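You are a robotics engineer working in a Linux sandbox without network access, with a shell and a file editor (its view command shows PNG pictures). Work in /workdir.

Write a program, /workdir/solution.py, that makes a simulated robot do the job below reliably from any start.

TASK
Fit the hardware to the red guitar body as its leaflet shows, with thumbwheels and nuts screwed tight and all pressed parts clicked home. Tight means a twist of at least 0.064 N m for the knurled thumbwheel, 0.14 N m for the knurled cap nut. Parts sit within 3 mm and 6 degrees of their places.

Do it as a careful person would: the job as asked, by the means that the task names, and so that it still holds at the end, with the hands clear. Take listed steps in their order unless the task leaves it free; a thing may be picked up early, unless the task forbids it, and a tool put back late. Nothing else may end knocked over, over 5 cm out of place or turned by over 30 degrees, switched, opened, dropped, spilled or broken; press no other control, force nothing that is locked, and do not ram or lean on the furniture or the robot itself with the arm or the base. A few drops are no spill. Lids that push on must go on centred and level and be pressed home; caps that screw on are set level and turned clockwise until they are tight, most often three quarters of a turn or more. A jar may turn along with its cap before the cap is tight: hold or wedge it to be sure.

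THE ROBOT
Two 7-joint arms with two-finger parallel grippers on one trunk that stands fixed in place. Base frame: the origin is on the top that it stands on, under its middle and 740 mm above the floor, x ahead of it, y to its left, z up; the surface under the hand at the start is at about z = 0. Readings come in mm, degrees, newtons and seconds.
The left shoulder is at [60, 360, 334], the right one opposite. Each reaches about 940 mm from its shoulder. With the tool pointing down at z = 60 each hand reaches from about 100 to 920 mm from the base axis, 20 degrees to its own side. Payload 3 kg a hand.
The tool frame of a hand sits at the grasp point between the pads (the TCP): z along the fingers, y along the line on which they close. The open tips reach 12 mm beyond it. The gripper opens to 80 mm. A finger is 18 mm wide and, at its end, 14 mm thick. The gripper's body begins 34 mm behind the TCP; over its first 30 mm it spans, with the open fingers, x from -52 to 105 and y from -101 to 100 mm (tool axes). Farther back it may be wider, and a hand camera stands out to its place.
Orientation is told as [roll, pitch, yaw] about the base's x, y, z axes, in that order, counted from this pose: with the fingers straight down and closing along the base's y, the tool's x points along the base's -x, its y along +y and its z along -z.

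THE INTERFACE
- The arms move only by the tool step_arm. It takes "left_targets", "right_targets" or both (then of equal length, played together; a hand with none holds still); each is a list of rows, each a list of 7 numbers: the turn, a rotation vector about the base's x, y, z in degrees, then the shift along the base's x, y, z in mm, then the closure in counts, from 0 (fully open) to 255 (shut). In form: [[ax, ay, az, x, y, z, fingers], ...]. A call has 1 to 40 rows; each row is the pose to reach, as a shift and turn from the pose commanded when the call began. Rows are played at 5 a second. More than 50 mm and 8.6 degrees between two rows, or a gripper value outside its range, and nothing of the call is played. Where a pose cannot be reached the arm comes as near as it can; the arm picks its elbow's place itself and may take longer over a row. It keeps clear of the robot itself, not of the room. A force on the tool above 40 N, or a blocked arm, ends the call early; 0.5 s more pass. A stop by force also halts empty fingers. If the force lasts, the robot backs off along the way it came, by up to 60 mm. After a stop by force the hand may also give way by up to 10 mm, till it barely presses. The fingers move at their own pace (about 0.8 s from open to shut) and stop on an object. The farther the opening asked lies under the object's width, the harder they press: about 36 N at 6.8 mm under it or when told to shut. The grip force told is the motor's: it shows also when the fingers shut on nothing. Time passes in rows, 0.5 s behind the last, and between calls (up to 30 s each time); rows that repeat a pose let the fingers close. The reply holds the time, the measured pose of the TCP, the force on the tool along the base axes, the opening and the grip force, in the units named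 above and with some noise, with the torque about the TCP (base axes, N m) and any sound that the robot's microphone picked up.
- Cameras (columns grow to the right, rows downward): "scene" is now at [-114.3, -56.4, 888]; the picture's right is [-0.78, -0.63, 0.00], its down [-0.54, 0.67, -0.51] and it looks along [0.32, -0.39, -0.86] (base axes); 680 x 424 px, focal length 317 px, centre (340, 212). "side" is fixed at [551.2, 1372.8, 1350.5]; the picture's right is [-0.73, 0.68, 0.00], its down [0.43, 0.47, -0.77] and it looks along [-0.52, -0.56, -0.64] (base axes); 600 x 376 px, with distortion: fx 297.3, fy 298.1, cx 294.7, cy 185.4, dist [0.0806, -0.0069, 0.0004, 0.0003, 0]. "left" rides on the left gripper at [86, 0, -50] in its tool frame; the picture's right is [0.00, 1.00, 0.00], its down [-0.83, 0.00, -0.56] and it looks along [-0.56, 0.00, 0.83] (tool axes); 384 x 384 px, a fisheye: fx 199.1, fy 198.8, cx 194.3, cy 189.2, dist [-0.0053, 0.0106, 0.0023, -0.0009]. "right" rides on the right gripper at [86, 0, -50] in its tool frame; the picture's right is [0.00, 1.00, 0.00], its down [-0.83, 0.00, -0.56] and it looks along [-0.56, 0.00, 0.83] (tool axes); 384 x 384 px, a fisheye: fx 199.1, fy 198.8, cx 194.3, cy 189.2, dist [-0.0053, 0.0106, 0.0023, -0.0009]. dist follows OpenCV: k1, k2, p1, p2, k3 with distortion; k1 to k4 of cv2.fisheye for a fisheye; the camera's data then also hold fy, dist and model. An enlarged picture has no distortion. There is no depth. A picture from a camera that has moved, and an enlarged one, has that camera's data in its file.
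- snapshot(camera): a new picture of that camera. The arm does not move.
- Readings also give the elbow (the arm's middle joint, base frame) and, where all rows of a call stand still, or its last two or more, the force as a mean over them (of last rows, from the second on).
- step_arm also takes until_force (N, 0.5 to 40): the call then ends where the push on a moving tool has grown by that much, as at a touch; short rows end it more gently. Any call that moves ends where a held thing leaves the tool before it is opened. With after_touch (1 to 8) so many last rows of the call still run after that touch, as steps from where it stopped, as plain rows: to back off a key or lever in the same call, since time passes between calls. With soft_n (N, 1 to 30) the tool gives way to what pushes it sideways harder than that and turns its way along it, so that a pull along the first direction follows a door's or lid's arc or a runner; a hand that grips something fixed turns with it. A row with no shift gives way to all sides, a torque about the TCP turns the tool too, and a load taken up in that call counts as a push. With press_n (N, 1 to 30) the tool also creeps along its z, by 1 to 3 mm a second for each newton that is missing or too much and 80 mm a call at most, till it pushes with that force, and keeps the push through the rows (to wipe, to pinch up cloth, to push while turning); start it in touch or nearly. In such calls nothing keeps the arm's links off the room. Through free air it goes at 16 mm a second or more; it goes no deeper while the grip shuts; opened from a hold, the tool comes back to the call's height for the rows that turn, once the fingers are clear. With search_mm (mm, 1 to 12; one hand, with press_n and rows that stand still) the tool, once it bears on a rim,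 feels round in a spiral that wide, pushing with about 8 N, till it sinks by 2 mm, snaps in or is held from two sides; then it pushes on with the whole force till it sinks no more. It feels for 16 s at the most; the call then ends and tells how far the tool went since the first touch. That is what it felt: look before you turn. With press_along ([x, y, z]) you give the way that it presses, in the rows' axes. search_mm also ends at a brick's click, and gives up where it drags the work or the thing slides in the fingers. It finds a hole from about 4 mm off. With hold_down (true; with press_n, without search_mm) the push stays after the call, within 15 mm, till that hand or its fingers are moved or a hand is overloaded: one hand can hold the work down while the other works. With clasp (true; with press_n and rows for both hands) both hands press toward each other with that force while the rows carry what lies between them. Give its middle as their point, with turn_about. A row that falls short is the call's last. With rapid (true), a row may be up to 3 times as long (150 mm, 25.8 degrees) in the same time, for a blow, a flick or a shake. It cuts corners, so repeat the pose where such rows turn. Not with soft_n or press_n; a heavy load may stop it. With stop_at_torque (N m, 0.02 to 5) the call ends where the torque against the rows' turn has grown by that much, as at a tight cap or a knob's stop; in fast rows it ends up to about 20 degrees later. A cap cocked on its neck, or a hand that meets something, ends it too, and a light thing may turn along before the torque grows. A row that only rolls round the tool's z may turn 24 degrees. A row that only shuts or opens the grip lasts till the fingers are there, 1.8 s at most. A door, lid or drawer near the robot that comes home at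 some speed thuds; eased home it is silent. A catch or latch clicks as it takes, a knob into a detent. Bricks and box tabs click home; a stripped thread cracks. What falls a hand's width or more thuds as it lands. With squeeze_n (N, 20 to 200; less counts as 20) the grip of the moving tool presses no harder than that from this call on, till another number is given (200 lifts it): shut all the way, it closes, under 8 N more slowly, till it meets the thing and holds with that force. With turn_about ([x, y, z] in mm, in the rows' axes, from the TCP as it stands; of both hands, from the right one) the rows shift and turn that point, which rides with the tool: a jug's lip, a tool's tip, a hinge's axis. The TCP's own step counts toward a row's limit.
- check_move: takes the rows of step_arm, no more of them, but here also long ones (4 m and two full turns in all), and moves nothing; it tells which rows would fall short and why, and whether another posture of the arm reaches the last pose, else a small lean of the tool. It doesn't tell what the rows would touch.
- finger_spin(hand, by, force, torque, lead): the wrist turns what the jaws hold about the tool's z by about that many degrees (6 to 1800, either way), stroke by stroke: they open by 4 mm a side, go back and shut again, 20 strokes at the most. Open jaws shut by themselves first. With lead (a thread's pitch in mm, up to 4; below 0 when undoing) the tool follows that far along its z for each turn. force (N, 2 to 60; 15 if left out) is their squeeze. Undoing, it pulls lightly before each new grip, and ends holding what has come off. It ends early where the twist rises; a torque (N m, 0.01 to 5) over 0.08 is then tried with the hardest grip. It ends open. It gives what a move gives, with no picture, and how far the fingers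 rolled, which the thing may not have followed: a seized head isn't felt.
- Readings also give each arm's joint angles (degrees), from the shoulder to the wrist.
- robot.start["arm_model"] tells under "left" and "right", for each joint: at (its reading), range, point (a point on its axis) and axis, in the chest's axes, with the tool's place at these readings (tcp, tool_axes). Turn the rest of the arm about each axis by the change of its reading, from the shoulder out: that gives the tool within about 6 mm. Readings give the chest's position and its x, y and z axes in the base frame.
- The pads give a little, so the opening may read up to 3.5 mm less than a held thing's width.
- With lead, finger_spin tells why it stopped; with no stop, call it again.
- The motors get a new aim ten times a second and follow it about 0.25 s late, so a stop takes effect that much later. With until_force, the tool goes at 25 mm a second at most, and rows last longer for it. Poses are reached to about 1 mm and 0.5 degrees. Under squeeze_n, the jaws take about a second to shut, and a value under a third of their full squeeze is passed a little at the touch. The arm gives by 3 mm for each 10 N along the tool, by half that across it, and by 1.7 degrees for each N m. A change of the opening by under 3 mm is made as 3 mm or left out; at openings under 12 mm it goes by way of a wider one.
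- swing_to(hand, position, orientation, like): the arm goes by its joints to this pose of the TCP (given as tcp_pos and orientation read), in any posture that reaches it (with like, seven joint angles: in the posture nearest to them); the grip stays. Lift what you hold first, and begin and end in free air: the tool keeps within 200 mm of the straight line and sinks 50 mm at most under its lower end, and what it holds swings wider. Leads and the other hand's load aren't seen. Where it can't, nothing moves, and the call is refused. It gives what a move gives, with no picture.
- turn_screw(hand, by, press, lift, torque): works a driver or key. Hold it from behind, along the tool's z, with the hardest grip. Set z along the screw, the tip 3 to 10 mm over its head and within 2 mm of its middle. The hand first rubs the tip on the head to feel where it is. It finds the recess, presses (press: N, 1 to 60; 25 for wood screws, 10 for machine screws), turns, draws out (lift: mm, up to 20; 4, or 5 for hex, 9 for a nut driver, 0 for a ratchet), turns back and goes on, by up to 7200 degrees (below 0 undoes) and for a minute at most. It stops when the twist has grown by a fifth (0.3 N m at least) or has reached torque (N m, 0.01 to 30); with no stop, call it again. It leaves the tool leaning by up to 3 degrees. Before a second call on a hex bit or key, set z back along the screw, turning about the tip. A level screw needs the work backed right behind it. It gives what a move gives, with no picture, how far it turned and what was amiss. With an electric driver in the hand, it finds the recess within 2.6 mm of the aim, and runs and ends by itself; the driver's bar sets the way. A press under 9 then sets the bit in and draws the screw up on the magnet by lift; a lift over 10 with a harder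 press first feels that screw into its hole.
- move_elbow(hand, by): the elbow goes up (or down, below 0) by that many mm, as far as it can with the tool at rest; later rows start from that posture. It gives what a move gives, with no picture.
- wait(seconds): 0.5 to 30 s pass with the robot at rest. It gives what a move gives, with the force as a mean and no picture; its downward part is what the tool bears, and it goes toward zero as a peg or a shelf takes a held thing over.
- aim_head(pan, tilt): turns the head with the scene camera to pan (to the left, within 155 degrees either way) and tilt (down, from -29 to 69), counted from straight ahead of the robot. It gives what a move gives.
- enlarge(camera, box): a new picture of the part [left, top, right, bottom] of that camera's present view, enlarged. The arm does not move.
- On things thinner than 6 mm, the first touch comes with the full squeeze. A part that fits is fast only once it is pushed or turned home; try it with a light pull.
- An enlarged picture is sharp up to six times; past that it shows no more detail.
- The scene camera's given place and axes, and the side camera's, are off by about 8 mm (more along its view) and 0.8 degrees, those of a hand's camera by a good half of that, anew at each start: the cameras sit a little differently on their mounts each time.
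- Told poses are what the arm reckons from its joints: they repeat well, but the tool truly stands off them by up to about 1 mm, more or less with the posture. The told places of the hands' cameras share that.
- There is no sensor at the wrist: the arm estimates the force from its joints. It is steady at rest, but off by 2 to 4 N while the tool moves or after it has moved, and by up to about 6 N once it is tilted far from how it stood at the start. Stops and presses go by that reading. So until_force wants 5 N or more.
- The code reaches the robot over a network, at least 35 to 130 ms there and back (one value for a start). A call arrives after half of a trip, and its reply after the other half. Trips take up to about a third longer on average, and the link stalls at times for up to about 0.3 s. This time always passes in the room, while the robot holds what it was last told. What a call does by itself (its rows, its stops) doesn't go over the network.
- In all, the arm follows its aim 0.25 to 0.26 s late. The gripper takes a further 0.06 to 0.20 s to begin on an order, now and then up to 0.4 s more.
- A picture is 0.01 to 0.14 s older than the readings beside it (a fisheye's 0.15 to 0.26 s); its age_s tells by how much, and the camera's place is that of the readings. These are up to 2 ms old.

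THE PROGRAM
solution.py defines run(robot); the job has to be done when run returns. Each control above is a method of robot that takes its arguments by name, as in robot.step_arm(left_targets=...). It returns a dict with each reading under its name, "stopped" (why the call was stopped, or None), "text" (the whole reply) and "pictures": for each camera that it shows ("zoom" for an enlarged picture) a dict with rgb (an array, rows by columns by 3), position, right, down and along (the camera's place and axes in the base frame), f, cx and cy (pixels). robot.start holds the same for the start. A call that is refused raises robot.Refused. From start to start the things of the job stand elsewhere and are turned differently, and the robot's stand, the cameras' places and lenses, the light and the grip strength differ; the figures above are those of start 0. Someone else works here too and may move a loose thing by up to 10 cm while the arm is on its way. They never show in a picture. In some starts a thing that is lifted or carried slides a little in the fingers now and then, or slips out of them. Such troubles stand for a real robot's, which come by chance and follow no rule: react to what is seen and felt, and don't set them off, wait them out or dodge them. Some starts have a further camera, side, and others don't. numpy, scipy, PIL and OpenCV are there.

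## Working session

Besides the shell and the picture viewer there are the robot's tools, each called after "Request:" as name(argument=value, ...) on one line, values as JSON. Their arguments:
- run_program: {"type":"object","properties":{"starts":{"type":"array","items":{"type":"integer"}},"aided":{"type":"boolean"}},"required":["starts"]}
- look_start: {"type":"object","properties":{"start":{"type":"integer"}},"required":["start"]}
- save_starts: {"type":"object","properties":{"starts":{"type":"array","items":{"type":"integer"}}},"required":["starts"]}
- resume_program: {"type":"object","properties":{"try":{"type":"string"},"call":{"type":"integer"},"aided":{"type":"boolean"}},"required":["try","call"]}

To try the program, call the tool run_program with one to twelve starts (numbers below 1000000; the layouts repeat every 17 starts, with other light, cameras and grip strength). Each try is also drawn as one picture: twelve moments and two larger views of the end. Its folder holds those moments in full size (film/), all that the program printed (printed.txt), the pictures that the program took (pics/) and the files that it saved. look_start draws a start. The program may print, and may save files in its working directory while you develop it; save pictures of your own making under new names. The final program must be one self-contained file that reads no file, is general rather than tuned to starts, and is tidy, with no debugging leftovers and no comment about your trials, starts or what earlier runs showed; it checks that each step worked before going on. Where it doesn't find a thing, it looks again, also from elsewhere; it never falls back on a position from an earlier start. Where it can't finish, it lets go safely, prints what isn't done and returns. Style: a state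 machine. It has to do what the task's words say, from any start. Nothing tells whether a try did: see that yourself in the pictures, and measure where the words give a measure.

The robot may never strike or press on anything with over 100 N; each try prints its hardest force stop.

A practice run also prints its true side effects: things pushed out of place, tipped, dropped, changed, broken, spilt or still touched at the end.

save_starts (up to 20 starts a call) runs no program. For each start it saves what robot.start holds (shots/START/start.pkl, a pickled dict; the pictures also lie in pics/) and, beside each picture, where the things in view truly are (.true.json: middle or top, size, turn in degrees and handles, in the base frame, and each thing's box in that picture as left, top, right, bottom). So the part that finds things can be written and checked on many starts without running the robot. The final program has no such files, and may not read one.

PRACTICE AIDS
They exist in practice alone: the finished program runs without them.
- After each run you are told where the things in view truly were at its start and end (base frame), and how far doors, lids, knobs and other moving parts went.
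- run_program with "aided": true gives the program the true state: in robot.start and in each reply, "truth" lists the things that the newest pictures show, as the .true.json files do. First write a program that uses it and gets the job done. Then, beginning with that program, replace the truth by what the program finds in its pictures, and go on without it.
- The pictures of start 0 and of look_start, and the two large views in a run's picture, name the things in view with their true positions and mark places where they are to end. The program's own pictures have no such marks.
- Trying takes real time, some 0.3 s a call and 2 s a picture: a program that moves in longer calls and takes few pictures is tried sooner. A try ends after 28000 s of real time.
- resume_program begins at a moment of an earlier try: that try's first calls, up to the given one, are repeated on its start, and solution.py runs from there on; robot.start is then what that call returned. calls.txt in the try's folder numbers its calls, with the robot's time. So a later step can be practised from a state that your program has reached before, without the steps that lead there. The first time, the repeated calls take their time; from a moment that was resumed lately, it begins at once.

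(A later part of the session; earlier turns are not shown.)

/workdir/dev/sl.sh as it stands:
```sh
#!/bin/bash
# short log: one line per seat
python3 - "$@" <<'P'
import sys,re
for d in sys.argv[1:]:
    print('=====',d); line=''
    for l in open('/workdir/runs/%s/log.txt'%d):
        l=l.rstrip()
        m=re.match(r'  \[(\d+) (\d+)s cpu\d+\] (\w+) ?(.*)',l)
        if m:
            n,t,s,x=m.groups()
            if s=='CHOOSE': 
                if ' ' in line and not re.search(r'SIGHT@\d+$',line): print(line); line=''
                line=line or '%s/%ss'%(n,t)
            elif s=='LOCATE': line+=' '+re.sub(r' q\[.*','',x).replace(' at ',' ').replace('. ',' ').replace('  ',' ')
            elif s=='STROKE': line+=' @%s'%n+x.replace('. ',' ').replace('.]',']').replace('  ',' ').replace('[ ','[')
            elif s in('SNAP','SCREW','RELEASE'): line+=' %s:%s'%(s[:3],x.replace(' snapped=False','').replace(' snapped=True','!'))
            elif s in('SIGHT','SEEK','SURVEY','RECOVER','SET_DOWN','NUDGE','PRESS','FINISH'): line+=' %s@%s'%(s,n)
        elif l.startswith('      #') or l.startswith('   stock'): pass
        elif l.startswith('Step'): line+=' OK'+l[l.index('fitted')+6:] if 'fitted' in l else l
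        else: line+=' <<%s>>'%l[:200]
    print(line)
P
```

```bash
cd /workdir; bash dev/sl.sh 035_start54 035_start55 035_start58 035_start64 035_start65 035_start66 | cut -c1-900
```

```text
===== 035_start54
 SURVEY@31
109/142s SIGHT@109 tailpiece [ 156 -602  0.] right c182 wield tilt38 <<LOCATE (tailpiece): it is not where it was>> RECOVER@124 SEEK@126
133/191s SIGHT@133 tailpiece [ 93 -638  0.] right c80 relay tilt14 SET_DOWN@158
167/233s bridge [ 265 -704  0.] right c52 wield tilt52 @192[501 -565][-60 -62] c94 tilt1 SET_DOWN@205
214/316s SIGHT@214 thumbwheel [ 480 -586  0.] right c243 relay tilt25 SET_DOWN@239
250/368s SIGHT@250 cap nut [ 437 -179  0.] right c46 relay tilt0 SET_DOWN@276
286/425s SIGHT@286 bridge [ 215 -652  0.] right c61 wield tilt52 @320[184 -398][-0 -54] c466 tilt45 @345[187 -449][17 -60] c338 tilt37 <<RAKE (bridge): it has turned by 9 degrees in the fingers>> RECOVER@357 SET_DOWN@358
367/597s battery [ 204 -507  0.] right c421 relay tilt17 <<PICK (battery): the hand did not get down to it>> RECOVER@384 SEEK@386
396/641s SIGHT@396 battery [ 195 -469  0.] right c629 drag[ 3 -77  0.] tilt25 NUDGE@411 SIGHT@423 battery [ 195 -538  0.] right c168 relay tilt25 SET_DOWN@450
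459/774s SIGHT@459 black pickup [ 201 -203  0.] right c150 relay tilt24 SET_DOWN@485
494/826s SIGHT@494 knob [ 342 -806  0.] right c101 relay tilt12 SET_DOWN@521
531/884s tailpiece [ 110 -697  0.] right c56 square tilt0 REL:h0.4 OK (-0.0 mm, 0.93).
572/940s thumbwheel [ 408 -629  0.] right c26 square tilt0 REL:h3.5 SCR: OK (+0.2 mm, 0.71).
620/1102s thumbwheel [260 -97  0.] right c59 square tilt0 REL:h4.0 SCR: <<The thumbwheel is not home yet (+1.4 mm, 0.86).>> SCR: OK (+0.3 mm, 0.81).
===== 035_start55
 SURVEY@27
100/129s SIGHT@100 thumbwheel [ 65 -589  0.] right c167 relay tilt29 SET_DOWN@124
133/188s SIGHT@133 black pickup [ 147 -233  0.] left c208 relay tilt14 <<LOCATE (black pickup): the left arm cannot swing there>> RECOVER@157 SEEK@159
172/255s black pickup [ 147 -233  0.] left c280 relay tilt16 <<LOCATE (black pickup): the left arm cannot swing there>> RECOVER@191 SEEK@193
205/318s black pickup [ 147 -233  0.] left c282 relay tilt13 <<LOCATE (black pickup): the left arm cannot swing there>> RECOVER@224 SEEK@226
239/387s black pickup [ 147 -232  0.] left c282 relay tilt14 <<LOCATE (black pickup): the left arm cannot swing there>> RECOVER@258 SEEK@260
273/450s black pickup [ 147 -232  0.] right c294 relay tilt50 SET_DOWN@295
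307/510s SIGHT@307 gold pickup [ 44 -221  0.] left c245 relay tilt15 <<LOCATE (gold pickup): the left arm cannot swing there>> RECOVER@338 SEEK@340 <<SEEK (gold pickup): the swing was stopped: stopped (left hand): the force on the tool passed its limit at 40 N (the readings are from after the stop); the commanded pose is now the measured one>> RECOVER@342 SURVEY@344
433/729s SIGHT@433 gold pickup [ 44 -221  0.] left c333 relay tilt12 <<LOCATE (gold pickup): the left arm cannot swing there>> RECOVER@457 SEEK@459
472/823s gold pickup [ 44 -221  0.] right c364 relay tilt51 SET_DOWN@494
504/875s SIGHT@504 toggle switch [ 108 -518  0.] right c212 relay tilt39 SET_DOWN@529
538/925s SIGHT@538 tailpiece [ 216 -760  0.] right c84 wield tilt52 @569[454 -407][14 13] c718 tilt42 <<RAKE (tailpiece): the hand did not get down to it>> RECOVER@578 SET_DOWN@579
589/1016s tailpiece [ 60 -762  0.] right c56 wield tilt52 @617[453 -406][13 10] c676 tilt19 <<RAKE (tailpiece): the hand did not get down to it>> RECOVER@625 SET_DOWN@626
636/1092s knob [ 453 -406  0.] right c834 drag[ 9 -1 0.] tilt10 NUDGE@646 SIGHT@653 tailpiece [ 60 -762  0.] right c109 wield tilt52 @687[459 -405][16 28] c468 tilt28 @701[467 -379][5 42] c170 tilt3 @717[477 -339][1 68] c163 tilt17 @736[477 -276][2 54] c198 tilt20 @751[478 -222][15 43] c176 tilt10 SET_DOWN@767
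778/1365s SIGHT@778 knob [ 498 -193  0.] right c147 relay tilt33 SET_DOWN@807
820/1427s tailpiece [ 60 -762  0.] right c56 square tilt0 REL:h-0.0 OK (-0.1 mm, 0.97).
862/1482s thumbwheel [ 105 -688  0.] right c73 square tilt0 REL:h3.5 SCR: OK (+0.1 mm, 0.87).
917/1644s thumbwheel [ 172 -612  0.] right c198 square tilt0 REL:h2.3 SCR: OK (+0.2 mm, 0.86).
===== 035_start58
 SURVEY@31
109/141s SIGHT@109 thumbwheel [ 657 -646  0.] right c185 relay tilt0 SET_DOWN@132
142/205s SIGHT@142 SIGHT@147 tailpiece [ 126 -620  0.] right c140 relay tilt0 SET_DOWN@172
181/268s SIGHT@181 tailpiece [ 110 -682  0.] right c89 relay tilt0 SET_DOWN@201
210/311s bridge [ 197 -422  0.] left c633 push[-11 -49  0.] tilt8 NUDGE@243 <<NUDGE (bridge): the hand did not get down to it>> RECOVER@252 SEEK@255
268/439s SIGHT@268 tailpiece [ 109 -683  0.] right c74 relay tilt0 SET_DOWN@294
304/498s SIGHT@304 tailpiece [ 110 -682  0.] right c102 relay tilt21 SET_DOWN@329
338/553s bridge [ 197 -422  0.] left c686 push[ -6 -28 -0.] tilt9 NUDGE@352 SIGHT@361 SIGHT@366 SEEK@367
380/659s tailpiece [ 109 -682  0.] right c78 relay tilt0 SET_DOWN@401
410/703s bridge [ 188 -449  0.] right c436 relay tilt46 <<PICK (bridge): the fingers shut to 0.0 mm>> RECOVER@428 SEEK@431
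438/742s SIGHT@438 bridge [ 184 -403  0.] left c669 drag[ 7 -39  0.] tilt3 NUDGE@457 SIGHT@466 tailpiece [ 110 -682  0.] right c191 wield tilt38 @506[189 -435][22 -19] c397 tilt29 @522[195 -440][-34 -63] c328 tilt45 @538[159 -498][29 -24] c296 tilt26 @559[186 -515][18 -29] c393 tilt28 SET_DOWN@575
584/1058s SIGHT@584 bridge [ 205 -536  0.] right c192 relay tilt36 SET_DOWN@611
621/1114s SIGHT@621 cap nut [ 509 -165  0.] right c63 relay tilt5 SET_DOWN@645
654/1162s SIGHT@654 black pickup [ 166 -208  0.] right c240 relay tilt25 SET_DOWN@675
684/1209s SIGHT@684 toggle switch [ 678 -762  0.] right c154 relay tilt17 SET_DOWN@709
719/1264s SIGHT@719 knob [ 463 -575  0.] right c124 relay tilt6 SET_DOWN@745
754/1316s SIGHT@754 knob [ 327 -581  0.] right c43 relay tilt3 SET_DOWN@777
786/1363s tailpiece [ 110 -682  0.] right c72 square tilt0 REL:h-0.4 OK (+0.1 mm, 0.98).
831/1425s thumbwheel [ 245 -637  0.] right c50 square tilt0 REL:h2.9 SCR: OK (-0.1 mm, 0.84).
887/1600s thumbwheel [ 184 -776  0.] right c61 square tilt0 REL:h3.0 SCR: OK (-0.1 mm, 0.86).
===== 035_start64
 SURVEY@31
112/150s SIGHT@112 tailpiece [ 198 -781  0.] right c60 wield tilt52 @145[211 -453][-13 -67] c275 tilt38 @164[196 -516][-0 -45] c202 tilt25 SET_DOWN@180
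190/314s SIGHT@190 thumbwheel [ 197 -558  0.] right c189 relay tilt5 SET_DOWN@213
223/368s SIGHT@223 bridge [ 142 -544  0.] right c201 relay tilt35 SET_DOWN@249
259/427s SIGHT@259 tailpiece [ 185 -737  0.] right c52 wield tilt52 @290[433 -289][4 40] c202 tilt5 SET_DOWN@306
315/531s SIGHT@315 cap nut [ 442 -254  0.] right c19 relay tilt0 SET_DOWN@341
351/586s SIGHT@351 black pickup [ 225 -176  0.] right c96 relay tilt26 SET_DOWN@372
381/631s SIGHT@381 knob [ 615 -730  0.] right c117 relay tilt14 SET_DOWN@409
419/690s tailpiece [ 185 -737  0.] right c42 square tilt0 REL:h-0.2 OK (+0.2 mm, 0.93).
462/747s thumbwheel [ 365 -827  0.] right c38 square tilt0 REL:h3.6 SCR: OK (+0.1 mm, 0.75).
515/914s thumbwheel [ 76 -685  0.] right c86 square tilt0 REL:h3.4 SCR: OK (+0.2 mm, 0.82).
===== 035_start65
 SURVEY@32
110/141s SIGHT@110 tailpiece [ 116 -576  0.] right c132 relay tilt24 SET_DOWN@136
147/207s SIGHT@147 tailpiece [ 559 -712  0.] right c106 wield tilt48 @180[678 -628][-19 -44] c186 tilt16 SET_DOWN@196
206/297s SIGHT@206 thumbwheel [ 664 -664  0.] right c212 relay tilt5 SET_DOWN@233
246/362s SIGHT@246 bridge [ 157 -463  0.] right c311 relay tilt49 SET_DOWN@273
282/417s SIGHT@282 gold pickup [ 164 -237  0.] right c249 relay tilt37 SET_DOWN@309
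318/473s SIGHT@318 tailpiece [ 559 -712  0.] right c281 wield tilt38 @351[521 -382][-0 45] c255 tilt27 @367[529 -340][-2 52] c247 tilt20 @388[535 -294][-1 35] c309 tilt20 @406[534 -258][-1 56] c164 tilt20 @424[535 -200][-6 51] c146 tilt14 SET_DOWN@440
451/726s SIGHT@451 knob [ 536 -148  0.] right c135 relay tilt21 SET_DOWN@480
489/781s SIGHT@489 knob [ 665 -783  0.] right c153 relay tilt0 SET_DOWN@519
529/843s tailpiece [ 559 -712  0.] right c30 square tilt0 REL:h-0.0 OK (-0.2 mm, 0.91).
573/899s thumbwheel [619 -37  0.] right c45 square tilt0 REL:h3.5 SCR: OK (-0.1 mm, 0.83).
634/1069s thumbwheel [ 212 -572  0.] right c168 square tilt0 REL:h3.4 SCR: <<The thumbwheel is not home yet (+1.8 mm, 1.01).>> SCR: OK (+0.1 mm, 0.82).
===== 035_start66
 SURVEY@31
109/141s SIGHT@109 tailpiece [ 61 -586  0.] right c224 relay tilt37 SET_DOWN@133
142/199s SIGHT@142 thumbwheel [ 403 -812  0.] right c155 relay tilt21 SET_DOWN@168
179/260s SIGHT@179 cap nut [ 503 -177  0.] right c82 relay tilt5 SET_DOWN@205
214/316s SIGHT@214 battery [ 193 -324  0.] left c239 relay tilt10 SET_DOWN@260
270/415s SIGHT@270 black pickup [ 164 -194  0.] right c194 relay tilt33 <<PICK (black pickup): the fingers shut to 72.9 mm>> RECOVER@292 SEEK@295
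302/462s black pickup [ 164 -194  0.] right c176 relay tilt35 SET_DOWN@324
333/515s SIGHT@333 tailpiece [ 124 -682  0.] right c62 wield tilt52 @363[502 -562][-50 -39] c154 tilt7 SET_DOWN@376
387/630s SIGHT@387 knob [ 448 -597  0.] right c25 relay tilt0 SET_DOWN@409
418/674s SIGHT@418 knob [ 665 -804  0.] right c178 relay tilt11 SET_DOWN@442
454/740s tailpiece [ 124 -682  0.] right c93 square tilt0 REL:h-0.1 OK (-0.2 mm, 0.96).
501/806s thumbwheel [ 274 -667  0.] right c36 square tilt0 REL:h3.0 SCR: OK (+0.1 mm, 0.86).
556/976s thumbwheel [ 539 -745  0.] right c39 square tilt0 REL:h2.6 SCR: OK (+0.2 mm, 0.86).
```

```bash
cd /workdir; awk '$1>=935' runs/035_start55/tap.txt | grep -v "enlarge\|wait " | sed -E 's/\(the readings are from after the stop\)//' | cut -c1-250 | tail -32; echo;  awk '$1>=885 && $1<=912' runs/035_start55/tap.txt | grep -v "enlarge\|wait " | cut -c1-250
```

```text
== CARRY
== INSERT
== RELEASE
== SCREW
== CHECK
== CHOOSE
== LOCATE
== PICK
937 1672s step_arm right=9x[0.0, 0.0, 0.0, 0.0, 0.0, 126.1, 255.0] -> [172.1, -612.2, 139.2] F[-1.2, 0.1, -0.5] gap19.2 q[60, 55, -104, 172, 71, 57, 29] 
== CARRY
938 1676s swing_to like=[74.7, 58.0, -102.2, 171.1, 72.5, 60.2, -82.4] -> [244.6, -570.5, 140.0] F[-2.5, 0.9, -0.6] gap19.2 q[75, 57, -102, 171, 72, 59, -82] 
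939 1679s swing_to like=[89.6, 60.9, -100.6, 170.0, 73.9, 63.5, -194.0] -> [301.6, -508.3, 140.3] F[-2.4, 0.1, -0.1] gap19.2 q[90, 59, -102, 170, 73, 62, -193] 
== INSERT
941 1682s step_arm right=2x[-0.1, 0.2, 0.3, -8.3, 17.0, -43.4, 255.0] -> [292.6, -491.8, 97.1] F[-2.7, 1.1, 0.1] gap19.2 q[89, 54, -90, 172, 84, 55, -195] 
943 1684s step_arm right=1x[0.3, -0.1, -0.2, 0.4, 0.5, -0.4, 255.0] -> [293.2, -491.5, 96.0] F[-2.7, 2.5, 0.1] gap19.2 q[89, 55, -90, 171, 84, 56, -196] 
947 1687s step_arm right=1x[-0.7, -0.3, -0.2, -0.0, 0.5, -7.2, 255.0] -> [293.1, -491.2, 89.0] F[-2.5, 1.1, -0.3] gap19.2 q[88, 54, -87, 171, 86, 54, -196] 
949 1689s step_arm right=1x[0.1, -0.1, 0.3, -0.1, 0.1, 0.1, 255.0] -> [293.1, -491.2, 88.6] F[-1.8, 1.0, 0.1] gap19.2 q[88, 54, -87, 171, 86, 54, -196] 
951 1694s step_arm right=16x[0.1, -0.1, -0.2, -0.1, 0.1, -23.6, 255.0] until_force=9 -> [293.0, -490.6, 70.3] F[-2.5, 0.6, 0.5] gap19.2 q[84, 53, -81, 170, 91, 52, -199] stopped in row 16: the force on the tool changed by as much as was asked
== RELEASE
953 1697s step_arm right=1x[0, 0, 0, 0, 0, 0, 163] -> [293.0, -490.5, 70.2] F[-2.4, 0.8, 0.3] gap29.2 q[84, 53, -81, 170, 91, 52, -199] 
== SCREW
955 1702s step_arm right=13x[-0.1, 0.0, -84.0, 0.0, -0.3, -2.0, 163.0] -> [293.6, -491.1, 68.2] F[-2.8, 0.8, -0.8] gap29.2 q[82, 52, -81, 170, 91, 51, -115] 
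957 1704s step_arm right=1x[0.0, -0.2, 0.2, -0.5, 0.2, 0.0, 163.0] -> [293.0, -490.7, 68.2] F[-2.4, 0.9, 0.2] gap29.2 q[83, 52, -81, 170, 92, 51, -115] 
959 1756s finger_spin by=810 force=30 torque=0.1 lead=0.8 -> [293.1, -490.8, 65.6] F[-2.2, 1.4, -0.5] gap30.0 q[70, 14, -78, 172, 70, 14, -18] fingers rolled: 810.0 / strokes: 6
960 1757s step_arm right=1x[0, 0, 0, 0, 0, 0, 163] -> [293.1, -490.8, 65.6] F[-2.1, 1.5, -0.5] gap30.0 q[70, 14, -78, 172, 70, 14, -18] 
962 1762s step_arm right=14x[0.1, 0.4, 97.4, -0.1, -0.1, 2.6, 163.0] -> [293.0, -491.0, 68.8] F[-2.4, 0.9, -0.6] gap30.0 q[74, 15, -82, 172, 70, 16, -115] 
964 1811s finger_spin by=810 force=30 torque=0.1 lead=0.8 -> [293.9, -490.8, 68.8] F[-3.0, 1.0, 0.0] gap30.3 q[79, 5, -93, 175, 49, 8, -72] fingers rolled: 609.0 / strokes: 6 / stopped: the twist at the wrist rose to the torque asked for
965 1812s step_arm right=1x[0, 0, 0, 0, 0, 0, 163] -> [293.9, -490.8, 68.8] F[-3.1, 0.9, 0.0] gap30.3 q[79, 5, -93, 175, 49, 8, -72] 
== CHECK
966 1814s step_arm right=3x[0.0, 0.0, 0.0, 0.0, 0.0, 35.0, 163.0] -> [294.2, -490.3, 103.7] F[-1.7, 0.5, -0.4] gap30.3 q[97, 31, -104, 174, 68, 34, -82] 
967 1815s step_arm right=1x[0, 0, 0, 0, 0, 0, 32] -> [294.1, -490.6, 103.8] F[-1.9, 0.7, -0.4] gap70.3 q[96, 31, -104, 174, 68, 34, -82] 
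971 1819s step_arm right=3x[0.0, 0.0, 0.0, 0.0, 0.0, 36.1, 32.0] -> [294.2, -490.6, 140.0] F[-1.6, 0.8, 0.0] gap70.3 q[99, 54, -106, 174, 70, 56, -83] 

886 1516s step_arm right=1x[0.1, -0.1, -0.0, 0.7, -0.2, -0.1, 255.0] -> [367.1, -491.6, 96.1] F[-2.7, 0.2, -0.3] gap19.6 q[-20, -3, -3, 168, 0, 15, -68] 
890 1518s step_arm right=1x[0.1, -0.1, 0.1, 0.0, 0.2, -9.0, 255.0] -> [367.7, -490.8, 87.5] F[-3.3, 1.2, -0.2] gap19.6 q[-20, 0, -3, 168, 2, 13, -70] 
892 1521s step_arm right=1x[-0.3, 0.2, 0.1, 0.3, -0.3, -0.1, 255.0] -> [367.8, -491.6, 87.1] F[-2.6, 0.9, 0.2] gap19.6 q[-20, 0, -3, 167, 0, 13, -69] 
894 1523s step_arm right=1x[0.1, -0.1, 0.1, -0.8, 0.2, -0.0, 255.0] -> [367.2, -490.8, 87.2] F[-2.7, 1.2, 0.3] gap19.6 q[-20, 0, -3, 168, 0, 13, -68] 
896 1525s step_arm right=1x[0.1, -0.1, 0.1, -0.1, -0.6, -0.0, 255.0] -> [366.4, -492.0, 87.2] F[-2.7, 1.3, 0.1] gap19.6 q[-20, 0, -3, 168, 0, 13, -69] 
897 1529s step_arm right=16x[0.1, -0.1, 0.1, 0.7, 0.6, -23.8, 255.0] until_force=9 -> [367.0, -491.3, 69.9] F[-2.6, 1.6, -0.1] gap19.6 q[-20, 4, -3, 167, 2, 9, -70] stopped in row 13: the force on the tool changed by as much as was asked
899 1532s step_arm right=1x[0, 0, 0, 0, 0, 0, 163] -> [366.9, -491.4, 69.9] F[-2.7, 1.8, 0.3] gap28.5 q[-20, 4, -2, 167, 4, 9, -72] 
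901 1535s step_arm right=7x[-0.4, -0.1, 43.5, 0.5, 0.2, -1.8, 163.0] -> [367.1, -491.3, 68.2] F[-2.5, 1.1, -0.4] gap28.5 q[-26, 4, 2, 167, -2, 8, -111] 
903 1566s finger_spin by=810 force=30 torque=0.1 lead=0.8 -> [367.2, -490.8, 68.3] F[-4.2, 1.8, 0.7] gap19.2 q[38, 9, -51, 165, 35, 12, 120] stopped: the force on the tool passed its limit at 43 N (the readings are from after the stop)
904 1568s step_arm right=1x[0, 0, 0, 0, 0, 0, 163] -> [367.2, -490.8, 68.2] F[-3.0, 1.1, -1.0] gap29.2 q[38, 9, -51, 165, 35, 12, 120] 
906 1575s step_arm right=25x[0.6, -0.2, 170.0, 0.2, -0.3, -0.1, 163.0] -> [368.2, -490.9, 67.7] F[-1.7, 1.5, -0.6] gap29.2 q[4, 5, -23, 167, 13, 9, -34] 
908 1577s step_arm right=1x[0.2, 0.0, -0.1, -0.7, -0.2, 0.5, 163.0] -> [366.8, -491.1, 68.3] F[-1.4, 0.6, -0.2] gap29.2 q[4, 5, -24, 167, 12, 9, -34] 
910 1636s finger_spin by=810 force=30 torque=0.1 lead=0.8 -> [367.9, -491.2, 66.7] F[-2.3, 0.4, 0.5] gap31.8 q[3, 6, -22, 166, 17, 9, 1] fingers rolled: 770.0 / strokes: 7 / stopped: the twist at the wrist rose to the torque asked for
911 1638s step_arm right=1x[0, 0, 0, 0, 0, 0, 163] -> [367.9, -491.2, 66.6] F[-2.3, 0.4, 0.4] gap28.9 q[3, 6, -22, 166, 17, 9, 1] 
912 1640s step_arm right=3x[0.0, 0.0, 0.0, 0.0, 0.0, 35.0, 163.0] -> [368.0, -491.1, 101.2] F[-2.6, 1.4, 0.4] gap28.9 q[4, -4, -28, 168, -5, 16, 16] 
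```

```bash
cd /workdir; for s in 66 58; do echo == $s; grep -v "enlarge\|wait " runs/035_start$s/tap.txt | sed -E 's/\(the readings are from after the stop\)//; s/force=30 torque=0.1 lead=0.8//' | cut -c1-220 | tail -30; done
```

```text
== 66
581 1011s step_arm right=1x[0.2, -0.2, -0.1, -0.5, 0.5, -9.2, 255.0] -> [342.1, -440.1, 87.7] F[0.0, 0.2, -0.2] gap19.8 q[-83, -17, 84, 170, 56, 21, 56] 
583 1014s step_arm right=1x[0.2, -0.2, -0.1, 0.5, -0.5, -0.1, 255.0] -> [342.5, -440.9, 87.4] F[0.9, -0.4, 0.0] gap19.8 q[-83, -16, 84, 170, 56, 20, 55] 
585 1016s step_arm right=1x[-0.1, 0.2, -0.1, 0.2, 0.5, 0.1, 255.0] -> [343.8, -440.5, 87.5] F[0.4, -0.5, -0.8] gap19.8 q[-84, -16, 84, 170, 56, 20, 56] 
587 1018s step_arm right=1x[-0.1, 0.2, -0.1, -1.0, 0.0, 0.1, 255.0] -> [342.1, -440.2, 87.6] F[1.3, -0.8, 0.7] gap19.8 q[-83, -17, 84, 170, 56, 21, 56] 
588 1021s step_arm right=16x[0.2, -0.2, 0.4, 0.6, -0.3, -23.9, 255.0] until_force=9 -> [342.7, -441.3, 69.3] F[0.6, 0.3, 2.1] gap19.5 q[-105, -11, 105, 169, 55, 14, 55] stopped in row 14: the force on the tool changed by
== RELEASE
590 1024s step_arm right=1x[0, 0, 0, 0, 0, 0, 163] -> [342.5, -440.9, 69.4] F[0.7, -0.7, 0.8] gap29.7 q[-105, -11, 105, 169, 55, 14, 56] 
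== SCREW
592 1031s step_arm right=25x[0.4, -0.5, 170.0, 0.1, 0.1, -1.1, 163.0] -> [342.3, -440.0, 68.6] F[1.1, -0.9, 0.7] gap29.7 q[-126, -2, 114, 174, 14, 6, -86] 
594 1034s step_arm right=1x[0.0, 0.0, 0.2, 0.1, -0.6, -0.4, 163.0] -> [342.5, -440.2, 68.7] F[1.5, 0.0, 0.6] gap29.7 q[-126, -2, 114, 174, 13, 6, -86] 
596 1036s step_arm right=1x[0.0, 0.0, -0.3, 0.1, -0.6, -0.4, 163.0] -> [343.0, -441.0, 67.8] F[1.0, -0.3, 1.7] gap29.7 q[-129, -2, 119, 173, 19, 6, -89] 
598 1050s finger_spin by=810  -> [343.1, -441.1, 69.4] F[-4.3, 0.8, 4.0] gap19.5 q[-89, 1, 72, 173, -4, 7, -103] stopped: the force on the tool passed its limit at 48 N 
599 1053s step_arm right=1x[0, 0, 0, 0, 0, 0, 163] -> [342.9, -441.0, 70.7] F[1.0, -0.6, 0.1] gap28.5 q[-88, 0, 75, 174, 8, 7, -111] 
601 1055s step_arm right=1x[-0.6, -0.2, 4.1, -0.3, 0.1, -2.4, 163.0] -> [341.4, -440.6, 69.0] F[1.4, 0.7, 1.2] gap28.5 q[-89, 1, 70, 174, -10, 6, -104] 
603 1058s step_arm right=1x[0.0, -0.3, -1.2, 1.0, -0.2, -0.6, 163.0] -> [343.1, -441.0, 68.2] F[0.9, 0.3, 0.3] gap28.5 q[-86, 2, 65, 173, -16, 6, -98] 
605 1060s step_arm right=1x[-0.3, 0.1, -0.2, -0.4, 0.3, 0.1, 163.0] -> [342.2, -440.0, 68.3] F[0.2, 0.6, -0.6] gap28.5 q[-83, 2, 62, 173, -19, 6, -95] 
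607 1062s step_arm right=1x[0.4, -0.1, 0.3, 0.3, -0.9, 0.0, 163.0] -> [343.0, -441.0, 68.4] F[0.8, -0.2, 0.5] gap28.5 q[-84, 2, 62, 173, -20, 6, -96] 
608 1082s finger_spin by=810  -> [343.2, -440.5, 68.6] F[-3.0, -1.1, 6.6] gap18.9 q[-61, 1, 43, 173, -7, 7, -82] stopped: the force on the tool passed its limit at 89 N 
609 1085s step_arm right=1x[0, 0, 0, 0, 0, 0, 163] -> [343.2, -440.5, 68.6] F[0.9, -0.3, 0.9] gap28.8 q[-61, 1, 43, 173, -7, 7, -82] 
611 1088s step_arm right=5x[0.3, -0.7, 32.5, -0.6, -0.3, -0.3, 163.0] -> [342.9, -441.4, 68.0] F[1.3, 0.2, 0.4] gap28.8 q[-63, 1, 43, 173, -13, 6, -111] 
613 1090s step_arm right=1x[0.4, -0.1, 0.4, -0.3, 0.7, 0.3, 163.0] -> [342.2, -440.8, 67.5] F[0.6, 0.3, 0.4] gap28.8 q[-64, 1, 46, 174, -5, 6, -117] 
615 1143s finger_spin by=810  -> [343.1, -440.8, 68.1] F[0.8, -1.2, -0.2] gap31.5 q[-23, 1, 7, 173, -1, 6, -34] fingers rolled: 810.0 / strokes: 6
616 1145s step_arm right=1x[0, 0, 0, 0, 0, 0, 163] -> [343.1, -440.8, 68.2] F[0.8, -1.2, -0.2] gap28.5 q[-23, 1, 7, 173, -1, 6, -34] 
618 1149s step_arm right=12x[0.2, -0.5, 81.3, -0.5, 0.0, 0.1, 163.0] -> [342.7, -441.4, 67.7] F[1.5, -0.1, -0.8] gap28.5 q[-25, 1, 9, 174, 1, 6, -116] 
620 1186s finger_spin by=810  -> [343.4, -440.7, 67.1] F[0.4, 0.4, 0.3] gap30.6 q[-19, 1, 4, 173, 3, 6, -67] fingers rolled: 394.0 / strokes: 5 / stopped: the twist at the wrist rose to the torque asked for
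621 1186s step_arm right=1x[0, 0, 0, 0, 0, 0, 163] -> [343.4, -440.7, 67.1] F[0.3, 0.6, 0.3] gap30.6 q[-19, 1, 4, 173, 3, 6, -67] 
== CHECK
622 1188s step_arm right=3x[0.0, 0.0, 0.0, 0.0, 0.0, 35.0, 163.0] -> [343.3, -440.8, 101.9] F[1.1, -0.5, -1.8] gap30.6 q[-45, -11, 37, 174, 25, 17, -81] 
623 1189s step_arm right=1x[0, 0, 0, 0, 0, 0, 32] -> [343.4, -440.9, 101.8] F[1.0, -0.6, -1.8] gap69.6 q[-45, -11, 37, 174, 25, 17, -81] 
627 1193s step_arm right=3x[0.0, 0.0, 0.0, 0.0, 0.0, 38.2, 32.0] -> [343.1, -440.3, 140.4] F[-0.4, 0.3, 0.2] gap69.6 q[-42, -23, 35, 174, 29, 29, -84] 
== 58
893 1608s step_arm right=4x[-0.1, -0.0, -0.2, 0.0, -0.2, -91.0, 166.0] -> [184.2, -776.6, 48.4] F[0.3, 0.8, -2.2] gap28.1 q[-36, 22, -30, 146, 37, 18, -10] 
== PICK
896 1610s step_arm right=1x[0.2, -0.2, 0.3, 0.1, -0.3, -5.2, 166.0] -> [184.5, -776.7, 43.4] F[-1.6, 0.8, -1.1] gap28.1 q[-38, 23, -29, 146, 38, 18, -11] 
898 1614s step_arm right=4x[-0.2, -0.0, -0.2, 0.1, 0.1, -30.1, 166.0] until_force=10 -> [184.6, -776.7, 13.1] F[-0.5, 1.0, -0.6] gap28.1 q[-44, 28, -21, 144, 45, 14, -17] 
900 1616s step_arm right=1x[0, 0, 0, 0, 0, 0, 255] -> [184.7, -776.6, 13.1] F[-0.6, 1.0, -0.7] gap19.8 q[-44, 28, -21, 144, 45, 14, -17] 
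903 1620s step_arm right=9x[0.0, 0.0, 0.0, 0.0, 0.0, 126.9, 255.0] -> [184.4, -776.4, 139.8] F[-0.8, -1.0, -2.4] gap19.8 q[-23, 3, -50, 150, 6, 28, 12] 
== CARRY
904 1622s swing_to like=[-38.1, -11.3, -10.1, 156.7, 24.0, 33.4, -5.3] -> [343.6, -642.3, 186.5] F[0.0, -1.5, 0.0] gap19.8 q[-38, -11, -11, 157, 24, 33, -5] 
905 1625s swing_to like=[-53.7, -25.5, 29.9, 163.5, 42.2, 38.8, -23.2] -> [391.6, -507.5, 208.0] F[0.4, -0.5, -1.3] gap19.8 q[-55, -26, 31, 163, 43, 39, -24] 
906 1627s swing_to like=[-69.2, -39.8, 69.8, 170.2, 60.3, 44.2, -41.0] -> [343.4, -441.4, 139.3] F[0.4, 0.9, 0.0] gap19.8 q[-72, -44, 73, 170, 64, 48, -43] 
== INSERT
908 1629s step_arm right=2x[0.0, 0.1, 0.1, -0.3, 0.4, -43.4, 255.0] -> [343.2, -440.6, 96.3] F[-0.4, 1.2, 0.4] gap19.8 q[-83, -34, 88, 168, 71, 36, -48] 
912 1632s step_arm right=1x[-0.1, -0.0, -0.0, -0.2, -0.6, -9.1, 255.0] -> [343.1, -441.5, 87.3] F[0.5, -0.6, 0.9] gap19.8 q[-87, -32, 92, 168, 73, 34, -49] 
914 1634s step_arm right=1x[-0.1, -0.0, -0.0, 0.1, 0.3, 0.1, 255.0] -> [342.9, -441.4, 87.3] F[0.5, -0.6, 0.8] gap19.8 q[-87, -32, 92, 168, 73, 34, -49] 
916 1636s step_arm right=1x[-0.1, -0.0, -0.0, 0.1, 0.3, 0.1, 255.0] -> [342.9, -441.4, 87.3] F[0.5, -0.6, 0.7] gap19.8 q[-87, -32, 92, 168, 73, 34, -49] 
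918 1639s step_arm right=1x[-0.1, -0.0, -0.0, 0.1, 0.3, 0.1, 255.0] -> [343.3, -440.2, 87.2] F[0.1, -1.0, 0.5] gap19.8 q[-87, -32, 92, 168, 74, 33, -50] 
919 1642s step_arm right=16x[0.1, 0.4, -0.0, -0.3, -0.9, -23.6, 255.0] until_force=9 -> [343.2, -440.8, 69.6] F[-1.9, -0.2, 0.8] gap19.8 q[-95, -30, 101, 166, 77, 31, -52] stopped in row 14: the force on the tool changed
== RELEASE
921 1645s step_arm right=1x[0, 0, 0, 0, 0, 0, 163] -> [343.2, -440.8, 69.5] F[-1.6, -0.1, 0.2] gap28.9 q[-95, -30, 101, 166, 77, 31, -52] 
== SCREW
923 1648s step_arm right=9x[0.1, -0.2, 62.6, -0.2, -0.3, -1.0, 163.0] -> [343.0, -441.4, 68.9] F[-1.5, -0.6, -1.0] gap28.9 q[-100, -21, 103, 167, 69, 22, -111] 
925 1700s finger_spin by=810  -> [343.3, -441.2, 67.7] F[-1.1, -0.7, -1.0] gap30.8 q[-100, -22, 104, 167, 71, 23, -22] fingers rolled: 810.0 / strokes: 6
926 1701s step_arm right=1x[0, 0, 0, 0, 0, 0, 163] -> [343.3, -441.2, 67.7] F[-1.1, -0.6, -0.8] gap30.8 q[-100, -22, 104, 167, 71, 23, -22] 
928 1706s step_arm right=14x[-0.3, -0.7, 93.3, -0.3, 0.1, 0.8, 163.0] -> [342.9, -440.6, 68.6] F[-1.8, -0.3, -0.4] gap30.8 q[-111, -7, 108, 171, 44, 10, -96] 
930 1756s finger_spin by=810  -> [342.8, -440.9, 67.1] F[0.5, -0.7, -0.8] gap29.6 q[-108, -12, 109, 169, 59, 13, -71] fingers rolled: 621.0 / strokes: 6 / stopped: the twist at the wrist rose to the torque asked for
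931 1757s step_arm right=1x[0, 0, 0, 0, 0, 0, 163] -> [342.8, -440.9, 67.1] F[0.6, -0.8, -0.8] gap29.6 q[-108, -12, 109, 169, 59, 13, -71] 
== CHECK
932 1758s step_arm right=3x[0.0, 0.0, 0.0, 0.0, 0.0, 35.0, 163.0] -> [343.0, -441.4, 102.6] F[-1.7, 0.4, -1.4] gap29.6 q[-75, -22, 76, 171, 57, 26, -68] 
933 1760s step_arm right=1x[0, 0, 0, 0, 0, 0, 32] -> [342.9, -441.0, 102.4] F[-1.7, 0.5, -1.5] gap69.5 q[-75, -22, 76, 171, 57, 26, -68] 
937 1763s step_arm right=3x[0.0, 0.0, 0.0, 0.0, 0.0, 37.6, 32.0] -> [342.8, -440.8, 139.7] F[-1.3, 1.0, -2.4] gap69.5 q[-65, -34, 65, 171, 55, 39, -66] 
```

```bash
cd /workdir; awk '/== LOCATE/{c++} c==2' runs/035_start55/tap.txt | head -42 | cut -c1-330; echo ...; grep -n "^33[5-9] \|^34[0-4] " runs/035_start55/tap.txt | cut -c1-300
```

```text
== LOCATE
139 200s swing_to like=[5.2, -28.0, 15.8, 127.8, 6.6, 77.6, -8.6] -> [442.4, -188.3, 455.5] F[-1.4, 1.1, -0.7] gap79.5 q[5, -28, 16, 128, 6, 78, -9] 
140 202s swing_to like=[0.0, -45.0, 0.0, 95.0, 0.0, 90.0, 0.0] -> [336.2, -360.4, 823.8] F[-2.2, 0.8, -1.5] gap79.5 q[0, -45, 0, 95, 0, 90, 0] 
141 203s wait seconds=0.5 -> [336.8, -359.8, 823.8] F[-2.1, 0.4, -1.0] gap79.5 q[0, -45, 0, 95, 0, 90, 0] 
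142 205s swing_to like=[-19.6, -17.0, 14.2, 120.4, -7.7, 80.0, 29.3] -> [512.3, 424.3, 438.9] F[0.7, 0.8, 0.4] gap79.9 q[-19, -17, 14, 120, -8, 80, 30] 
143 207s swing_to like=[21.0, 6.1, 29.8, 95.6, -14.3, 85.3, 57.5] -> [465.1, -45.8, 436.8] F[0.3, 0.5, 0.6] gap79.9 q[17, 6, 34, 96, -15, 85, 58] 
144 209s swing_to like=[38.8, 35.4, 29.9, 71.3, -21.2, 79.5, 68.3] -> [437.3, -245.9, 334.9] F[1.4, 0.2, -0.6] gap79.9 q[39, 35, 30, 72, -21, 79, 68] 
145 212s swing_to like=[56.5, 64.7, 30.0, 47.0, -28.1, 73.8, 79.0] -> [330.8, -386.4, 160.0] F[1.4, -0.2, -0.4] gap79.9 q[58, 64, 26, 48, -24, 73, 78] 
146 213s wait seconds=0.5 -> [336.5, -360.1, 823.8] F[-2.2, 1.1, -1.4] gap79.5 q[0, -45, 0, 95, 0, 90, 0] 
147 enlarge camera=left box=[105, 76, 282, 253] 
148 214s swing_to like=[57.3, 62.5, 24.4, 45.8, -13.4, 77.6, 73.0] -> [326.1, -376.6, 180.0] F[1.0, 1.3, 1.0] gap79.9 q[57, 62, 24, 47, -13, 77, 73] 
149 215s wait seconds=0.5 -> [336.6, -359.9, 823.8] F[-1.8, 1.5, -1.5] gap79.5 q[0, -45, 0, 95, 0, 90, 0] 
150 enlarge camera=left box=[58, 54, 295, 291] 
151 219s swing_to like=[49.9, 44.6, 26.9, 74.7, -10.3, 54.0, -62.0] -> [317.9, -371.2, 234.9] F[1.5, 0.6, 0.2] gap79.9 q[49, 45, 28, 74, -12, 54, -61] 
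152 224s swing_to like=[42.4, 27.0, 30.0, 102.9, -7.8, 31.0, -197.0] -> [300.0, -319.4, 268.5] F[1.4, 0.4, -1.3] gap79.9 q[39, 28, 34, 103, -12, 32, -195] 
153 225s wait seconds=0.5 -> [336.6, -359.9, 823.8] F[-2.0, 1.5, -1.9] gap79.5 q[0, -45, 0, 95, 0, 90, 0] 
154 enlarge camera=left box=[97, 55, 281, 239] 
   REFUSED swing_to like=[59.5, 37.8, 19.2, 89.9, -31.9, 44.2, -83.0]: it found no way there; nothing moved
155 228s swing_to like=[49.4, 33.0, 26.4, 96.3, -21.7, 37.9, -138.8] -> [282.4, -336.8, 230.0] F[3.2, -1.1, 0.5] gap79.9 q[49, 33, 27, 96, -22, 38, -138] 
   REFUSED swing_to like=[59.5, 37.8, 19.2, 89.9, -31.9, 44.2, -83.0]: it found no way there; nothing moved
156 230s swing_to like=[54.1, 35.5, 23.3, 93.0, -27.2, 41.3, -110.7] -> [275.2, -344.3, 211.3] F[2.1, -0.9, -0.2] gap79.9 q[54, 36, 23, 93, -27, 41, -111] 
   REFUSED swing_to like=[59.5, 37.8, 19.2, 89.9, -31.9, 44.2, -83.0]: it found no way there; nothing moved
157 232s swing_to like=[56.8, 36.7, 21.2, 91.4, -29.6, 42.8, -96.8] -> [271.4, -347.4, 202.8] F[2.1, 0.7, -0.2] gap79.9 q[58, 36, 20, 91, -28, 43, -98] 
   REFUSED swing_to like=[59.5, 37.8, 19.2, 89.9, -31.9, 44.2, -83.0]: it found no way there; nothing moved
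   REFUSED swing_to like=[58.8, 37.1, 19.4, 90.6, -30.0, 43.5, -90.2]: it found no way there; nothing moved
== RECOVER
158 234s wait seconds=0.5 -> [336.6, -359.9, 823.8] F[-2.0, 1.5, -1.8] gap79.5 q[0, -45, 0, 95, 0, 90, 0] 
159 235s step_arm left=1x[0, 0, 0, 0, 0, 0, 0] -> [271.4, -347.4, 202.8] F[2.1, 0.7, -0.3] gap79.9 q[58, 36, 20, 91, -28, 43, -98] 
== SEEK
160 237s swing_to like=[28.1, 12.4, 26.9, 103.4, -15.4, 51.6, -63.5] -> [471.0, -160.8, 365.3] F[-0.5, -1.5, -0.3] gap79.9 q[28, 12, 27, 103, -15, 52, -64] 
161 240s swing_to like=[-1.8, -11.6, 34.1, 115.4, -2.7, 60.6, -29.4] -> [527.3, 61.4, 454.4] F[1.6, 0.3, -0.2] gap79.9 q[-1, -12, 33, 116, -3, 60, -29] 
162 241s swing_to like=[-31.9, -25.8, 17.1, 130.2, -1.4, 67.8, -14.7] -> [490.6, 476.8, 438.0] F[2.1, 1.3, 1.0] gap79.9 q[-30, -26, 16, 130, -2, 68, -14] 
163 244s swing_to like=[-62.0, -40.0, 0.0, 145.0, 0.0, 75.0, 0.0] -> [219.7, 660.4, 402.0] F[1.1, 0.2, 0.0] gap79.9 q[-60, -40, -1, 145, -1, 75, 1] 
164 246s wait seconds=0.5 -> [336.9, -359.9, 823.7] F[-2.0, 1.7, -2.1] gap79.5 q[0, -45, 0, 95, 0, 90, 0] 
165 247s step_arm right=1x[0, 0, 0, 0, 0, 0, 0] -> [336.9, -359.9, 823.6] F[-2.0, 1.5, -1.9] gap79.5 q[0, -45, 0, 95, 0, 90, 0] 
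166 249s swing_to like=[24.3, -45.2, 0.9, 128.0, 1.7, 89.2, 1.9] -> [347.0, -217.2, 552.3] F[-1.3, 0.5, -0.9] gap79.5 q[24, -45, 1, 128, 2, 89, 2] 
167 251s swing_to like=[48.8, -45.5, 1.7, 161.0, 3.2, 88.4, 4.0] -> [187.4, -191.9, 298.3] F[-0.3, 0.7, 0.5] gap79.5 q[48, -46, 2, 161, 3, 88, 4] 
168 252s wait seconds=0.5 -> [187.8, -191.8, 298.7] F[-0.6, 0.5, 0.2] gap79.5 q[48, -46, 2, 161, 4, 88, 4] 
169 enlarge camera=right box=[110, 75, 276, 241] 
170 254s swing_to like=[53.6, -35.7, 6.1, 159.4, 19.7, 89.2, 4.0] -> [116.4, -140.5, 277.6] F[-1.4, 0.1, 0.7] gap79.5 q[53, -36, 7, 159, 20, 89, 4] 
171 255s wait seconds=0.5 -> [116.6, -140.6, 277.6] F[-1.2, 0.2, 0.6] gap79.5 q[53, -36, 7, 159, 20, 89, 4] 
172 enlarge camera=right box=[78, 87, 250, 259] 
...
397:335 enlarge camera=left box=[97, 55, 281, 239] 
399:336 569s swing_to like=[50.1, 32.7, 25.6, 96.4, -21.0, 37.6, -139.2] -> [280.8, -337.1, 230.2] F[1.6, 0.9, -0.1] gap79.9 q[49, 33, 27, 96, -22, 38, -138] 
401:337 572s swing_to like=[54.2, 35.5, 23.2, 93.1, -27.2, 41.1, -110.6] -> [274.1, -344.6, 211.5] F[0.7, -0.2, -1.3] gap79.9 q[54, 36, 23, 93, -27, 41, -110] 
403:338 573s swing_to like=[56.9, 36.7, 21.2, 91.5, -29.7, 42.7, -96.8] -> [270.8, -348.0, 202.9] F[1.0, -0.2, -0.5] gap79.9 q[58, 36, 20, 91, -28, 43, -98] 
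407:339 575s wait seconds=0.5 -> [337.0, -359.3, 823.0] F[-2.4, 2.9, -1.8] gap79.9 q[0, -45, 0, 95, 0, 90, 0] 
408:340 577s step_arm left=1x[0, 0, 0, 0, 0, 0, 0] -> [270.9, -348.0, 203.0] F[0.9, -0.3, -0.5] gap79.9 q[58, 36, 20, 91, -28, 43, -98] 
410:341 579s swing_to like=[25.1, 12.4, 13.9, 109.6, -12.6, 48.8, -75.9] -> [571.2, -25.0, 305.9] F[0.7, -0.5, -0.6] gap79.9 q[26, 12, 13, 109, -12, 49, -76] 
411:342 581s swing_to like=[-8.0, -11.6, 8.3, 127.8, 3.0, 55.0, -54.3] -> [608.5, 150.6, 340.0] F[2.1, -0.5, 0.2] gap79.9 q[16, 2, 6, 118, -5, 51, -67] stopped: the force on the tool passed its limit at 40 N (the readings are from after the stop)
413:343 582s wait seconds=0.5 -> [337.3, -359.4, 822.8] F[-2.6, 1.2, -1.9] gap79.9 q[0, -45, 0, 95, 0, 90, 0] 
414:344 584s step_arm left=1x[0, 0, 0, 0, 0, 0, 0] -> [608.8, 150.0, 340.2] F[0.8, -0.3, -0.8] gap79.9 q[16, 2, 6, 118, -6, 51, -67] 
```

```bash
cd /workdir; grep -h -i "refus" runs/035_start*/tap.txt | sed -E 's/^[0-9]+ ([0-9]+s )?//; s/like=\[[^]]*\]//' | sed -E 's/[0-9.]+/N/g' | sort | uniq -c | sort -rn | head; grep -c -i "refus" runs/035_start*/tap.txt; cat dev/tap.py
```

```text
     46    REFUSED swing_to : it found no way there; nothing moved
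runs/035_start53/tap.txt:6
runs/035_start54/tap.txt:3
runs/035_start55/tap.txt:30
runs/035_start56/tap.txt:5
runs/035_start57/tap.txt:0
runs/035_start58/tap.txt:2
runs/035_start59/tap.txt:0
runs/035_start61/tap.txt:0
runs/035_start62/tap.txt:0
runs/035_start64/tap.txt:0
runs/035_start65/tap.txt:0
runs/035_start66/tap.txt:0
# wraps the robot: logs calls, keeps every picture with the truth beside it
import pickle,time,re,numpy as np
def short(v):
    if isinstance(v,list) and v and isinstance(v[0],list): return '%dx%s'%(len(v),np.round(v[-1],1).tolist())
    return str(np.round(v,1).tolist()) if isinstance(v,(list,float)) else str(v)
class Tap:
    def __init__(s,robot,keep=True):
        s.r=robot; s.start=robot.start; s.Refused=robot.Refused; s.log=[]; s.tag=''; s.last=robot.start; s.f=open('tap.txt','w',buffering=1); s.n=0; s.keep=keep
    def __getattr__(s,name):
        f=getattr(s.r,name)
        def call(**k):
            a=' '.join('%s=%s'%(x.replace('_targets',''),short(y)) for x,y in k.items() if x not in('position','orientation','hand'))
            side=k.get('hand') or k.get('camera') or ('left' if 'left_targets' in k else 'right')
            try: r=f(**k)
            except s.r.Refused as e: s.f.write('   REFUSED %s %s: %s\n'%(name,a,e)); raise
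            s.n+=1
            if 'clock' in r and 'right_tcp_pos' in r:
                s.last=r; txt=' / '.join(l for l in r['text'].split('\n') if not re.match(r'(left|right)[_ ]|chest|clock|head pan|stops so far',l))
                s.f.write('%d %.0fs %s %s -> %s F%s gap%s q%s %s\n'%(s.n,r['clock'],name,a,r[side+'_tcp_pos'],r[side+'_ft_force'],r[side+'_finger_gap'],np.round(r[side+'_joint angles']).astype(int).tolist(),re.sub(r'; the commanded.*| \((right|left) hand\)','',txt)[:240]))
            else: s.f.write('%d %s %s %s\n'%(s.n,name,a,r['text'][:300].replace('\n',' / ') if name=='check_move' else ''))
            if name in('enlarge','snapshot') and s.keep:
                s.log.append(dict(tag=s.tag,side=k['camera'],pic=list(r['pictures'].values())[0],truth=r.get('truth'),st={a:b for a,b in s.last.items() if a not in('pictures','arm_model','truth')}))
            return r
        return call
    def save(s,**extra): pickle.dump(dict(log=s.log,**extra),open('D.pkl','wb'))
```

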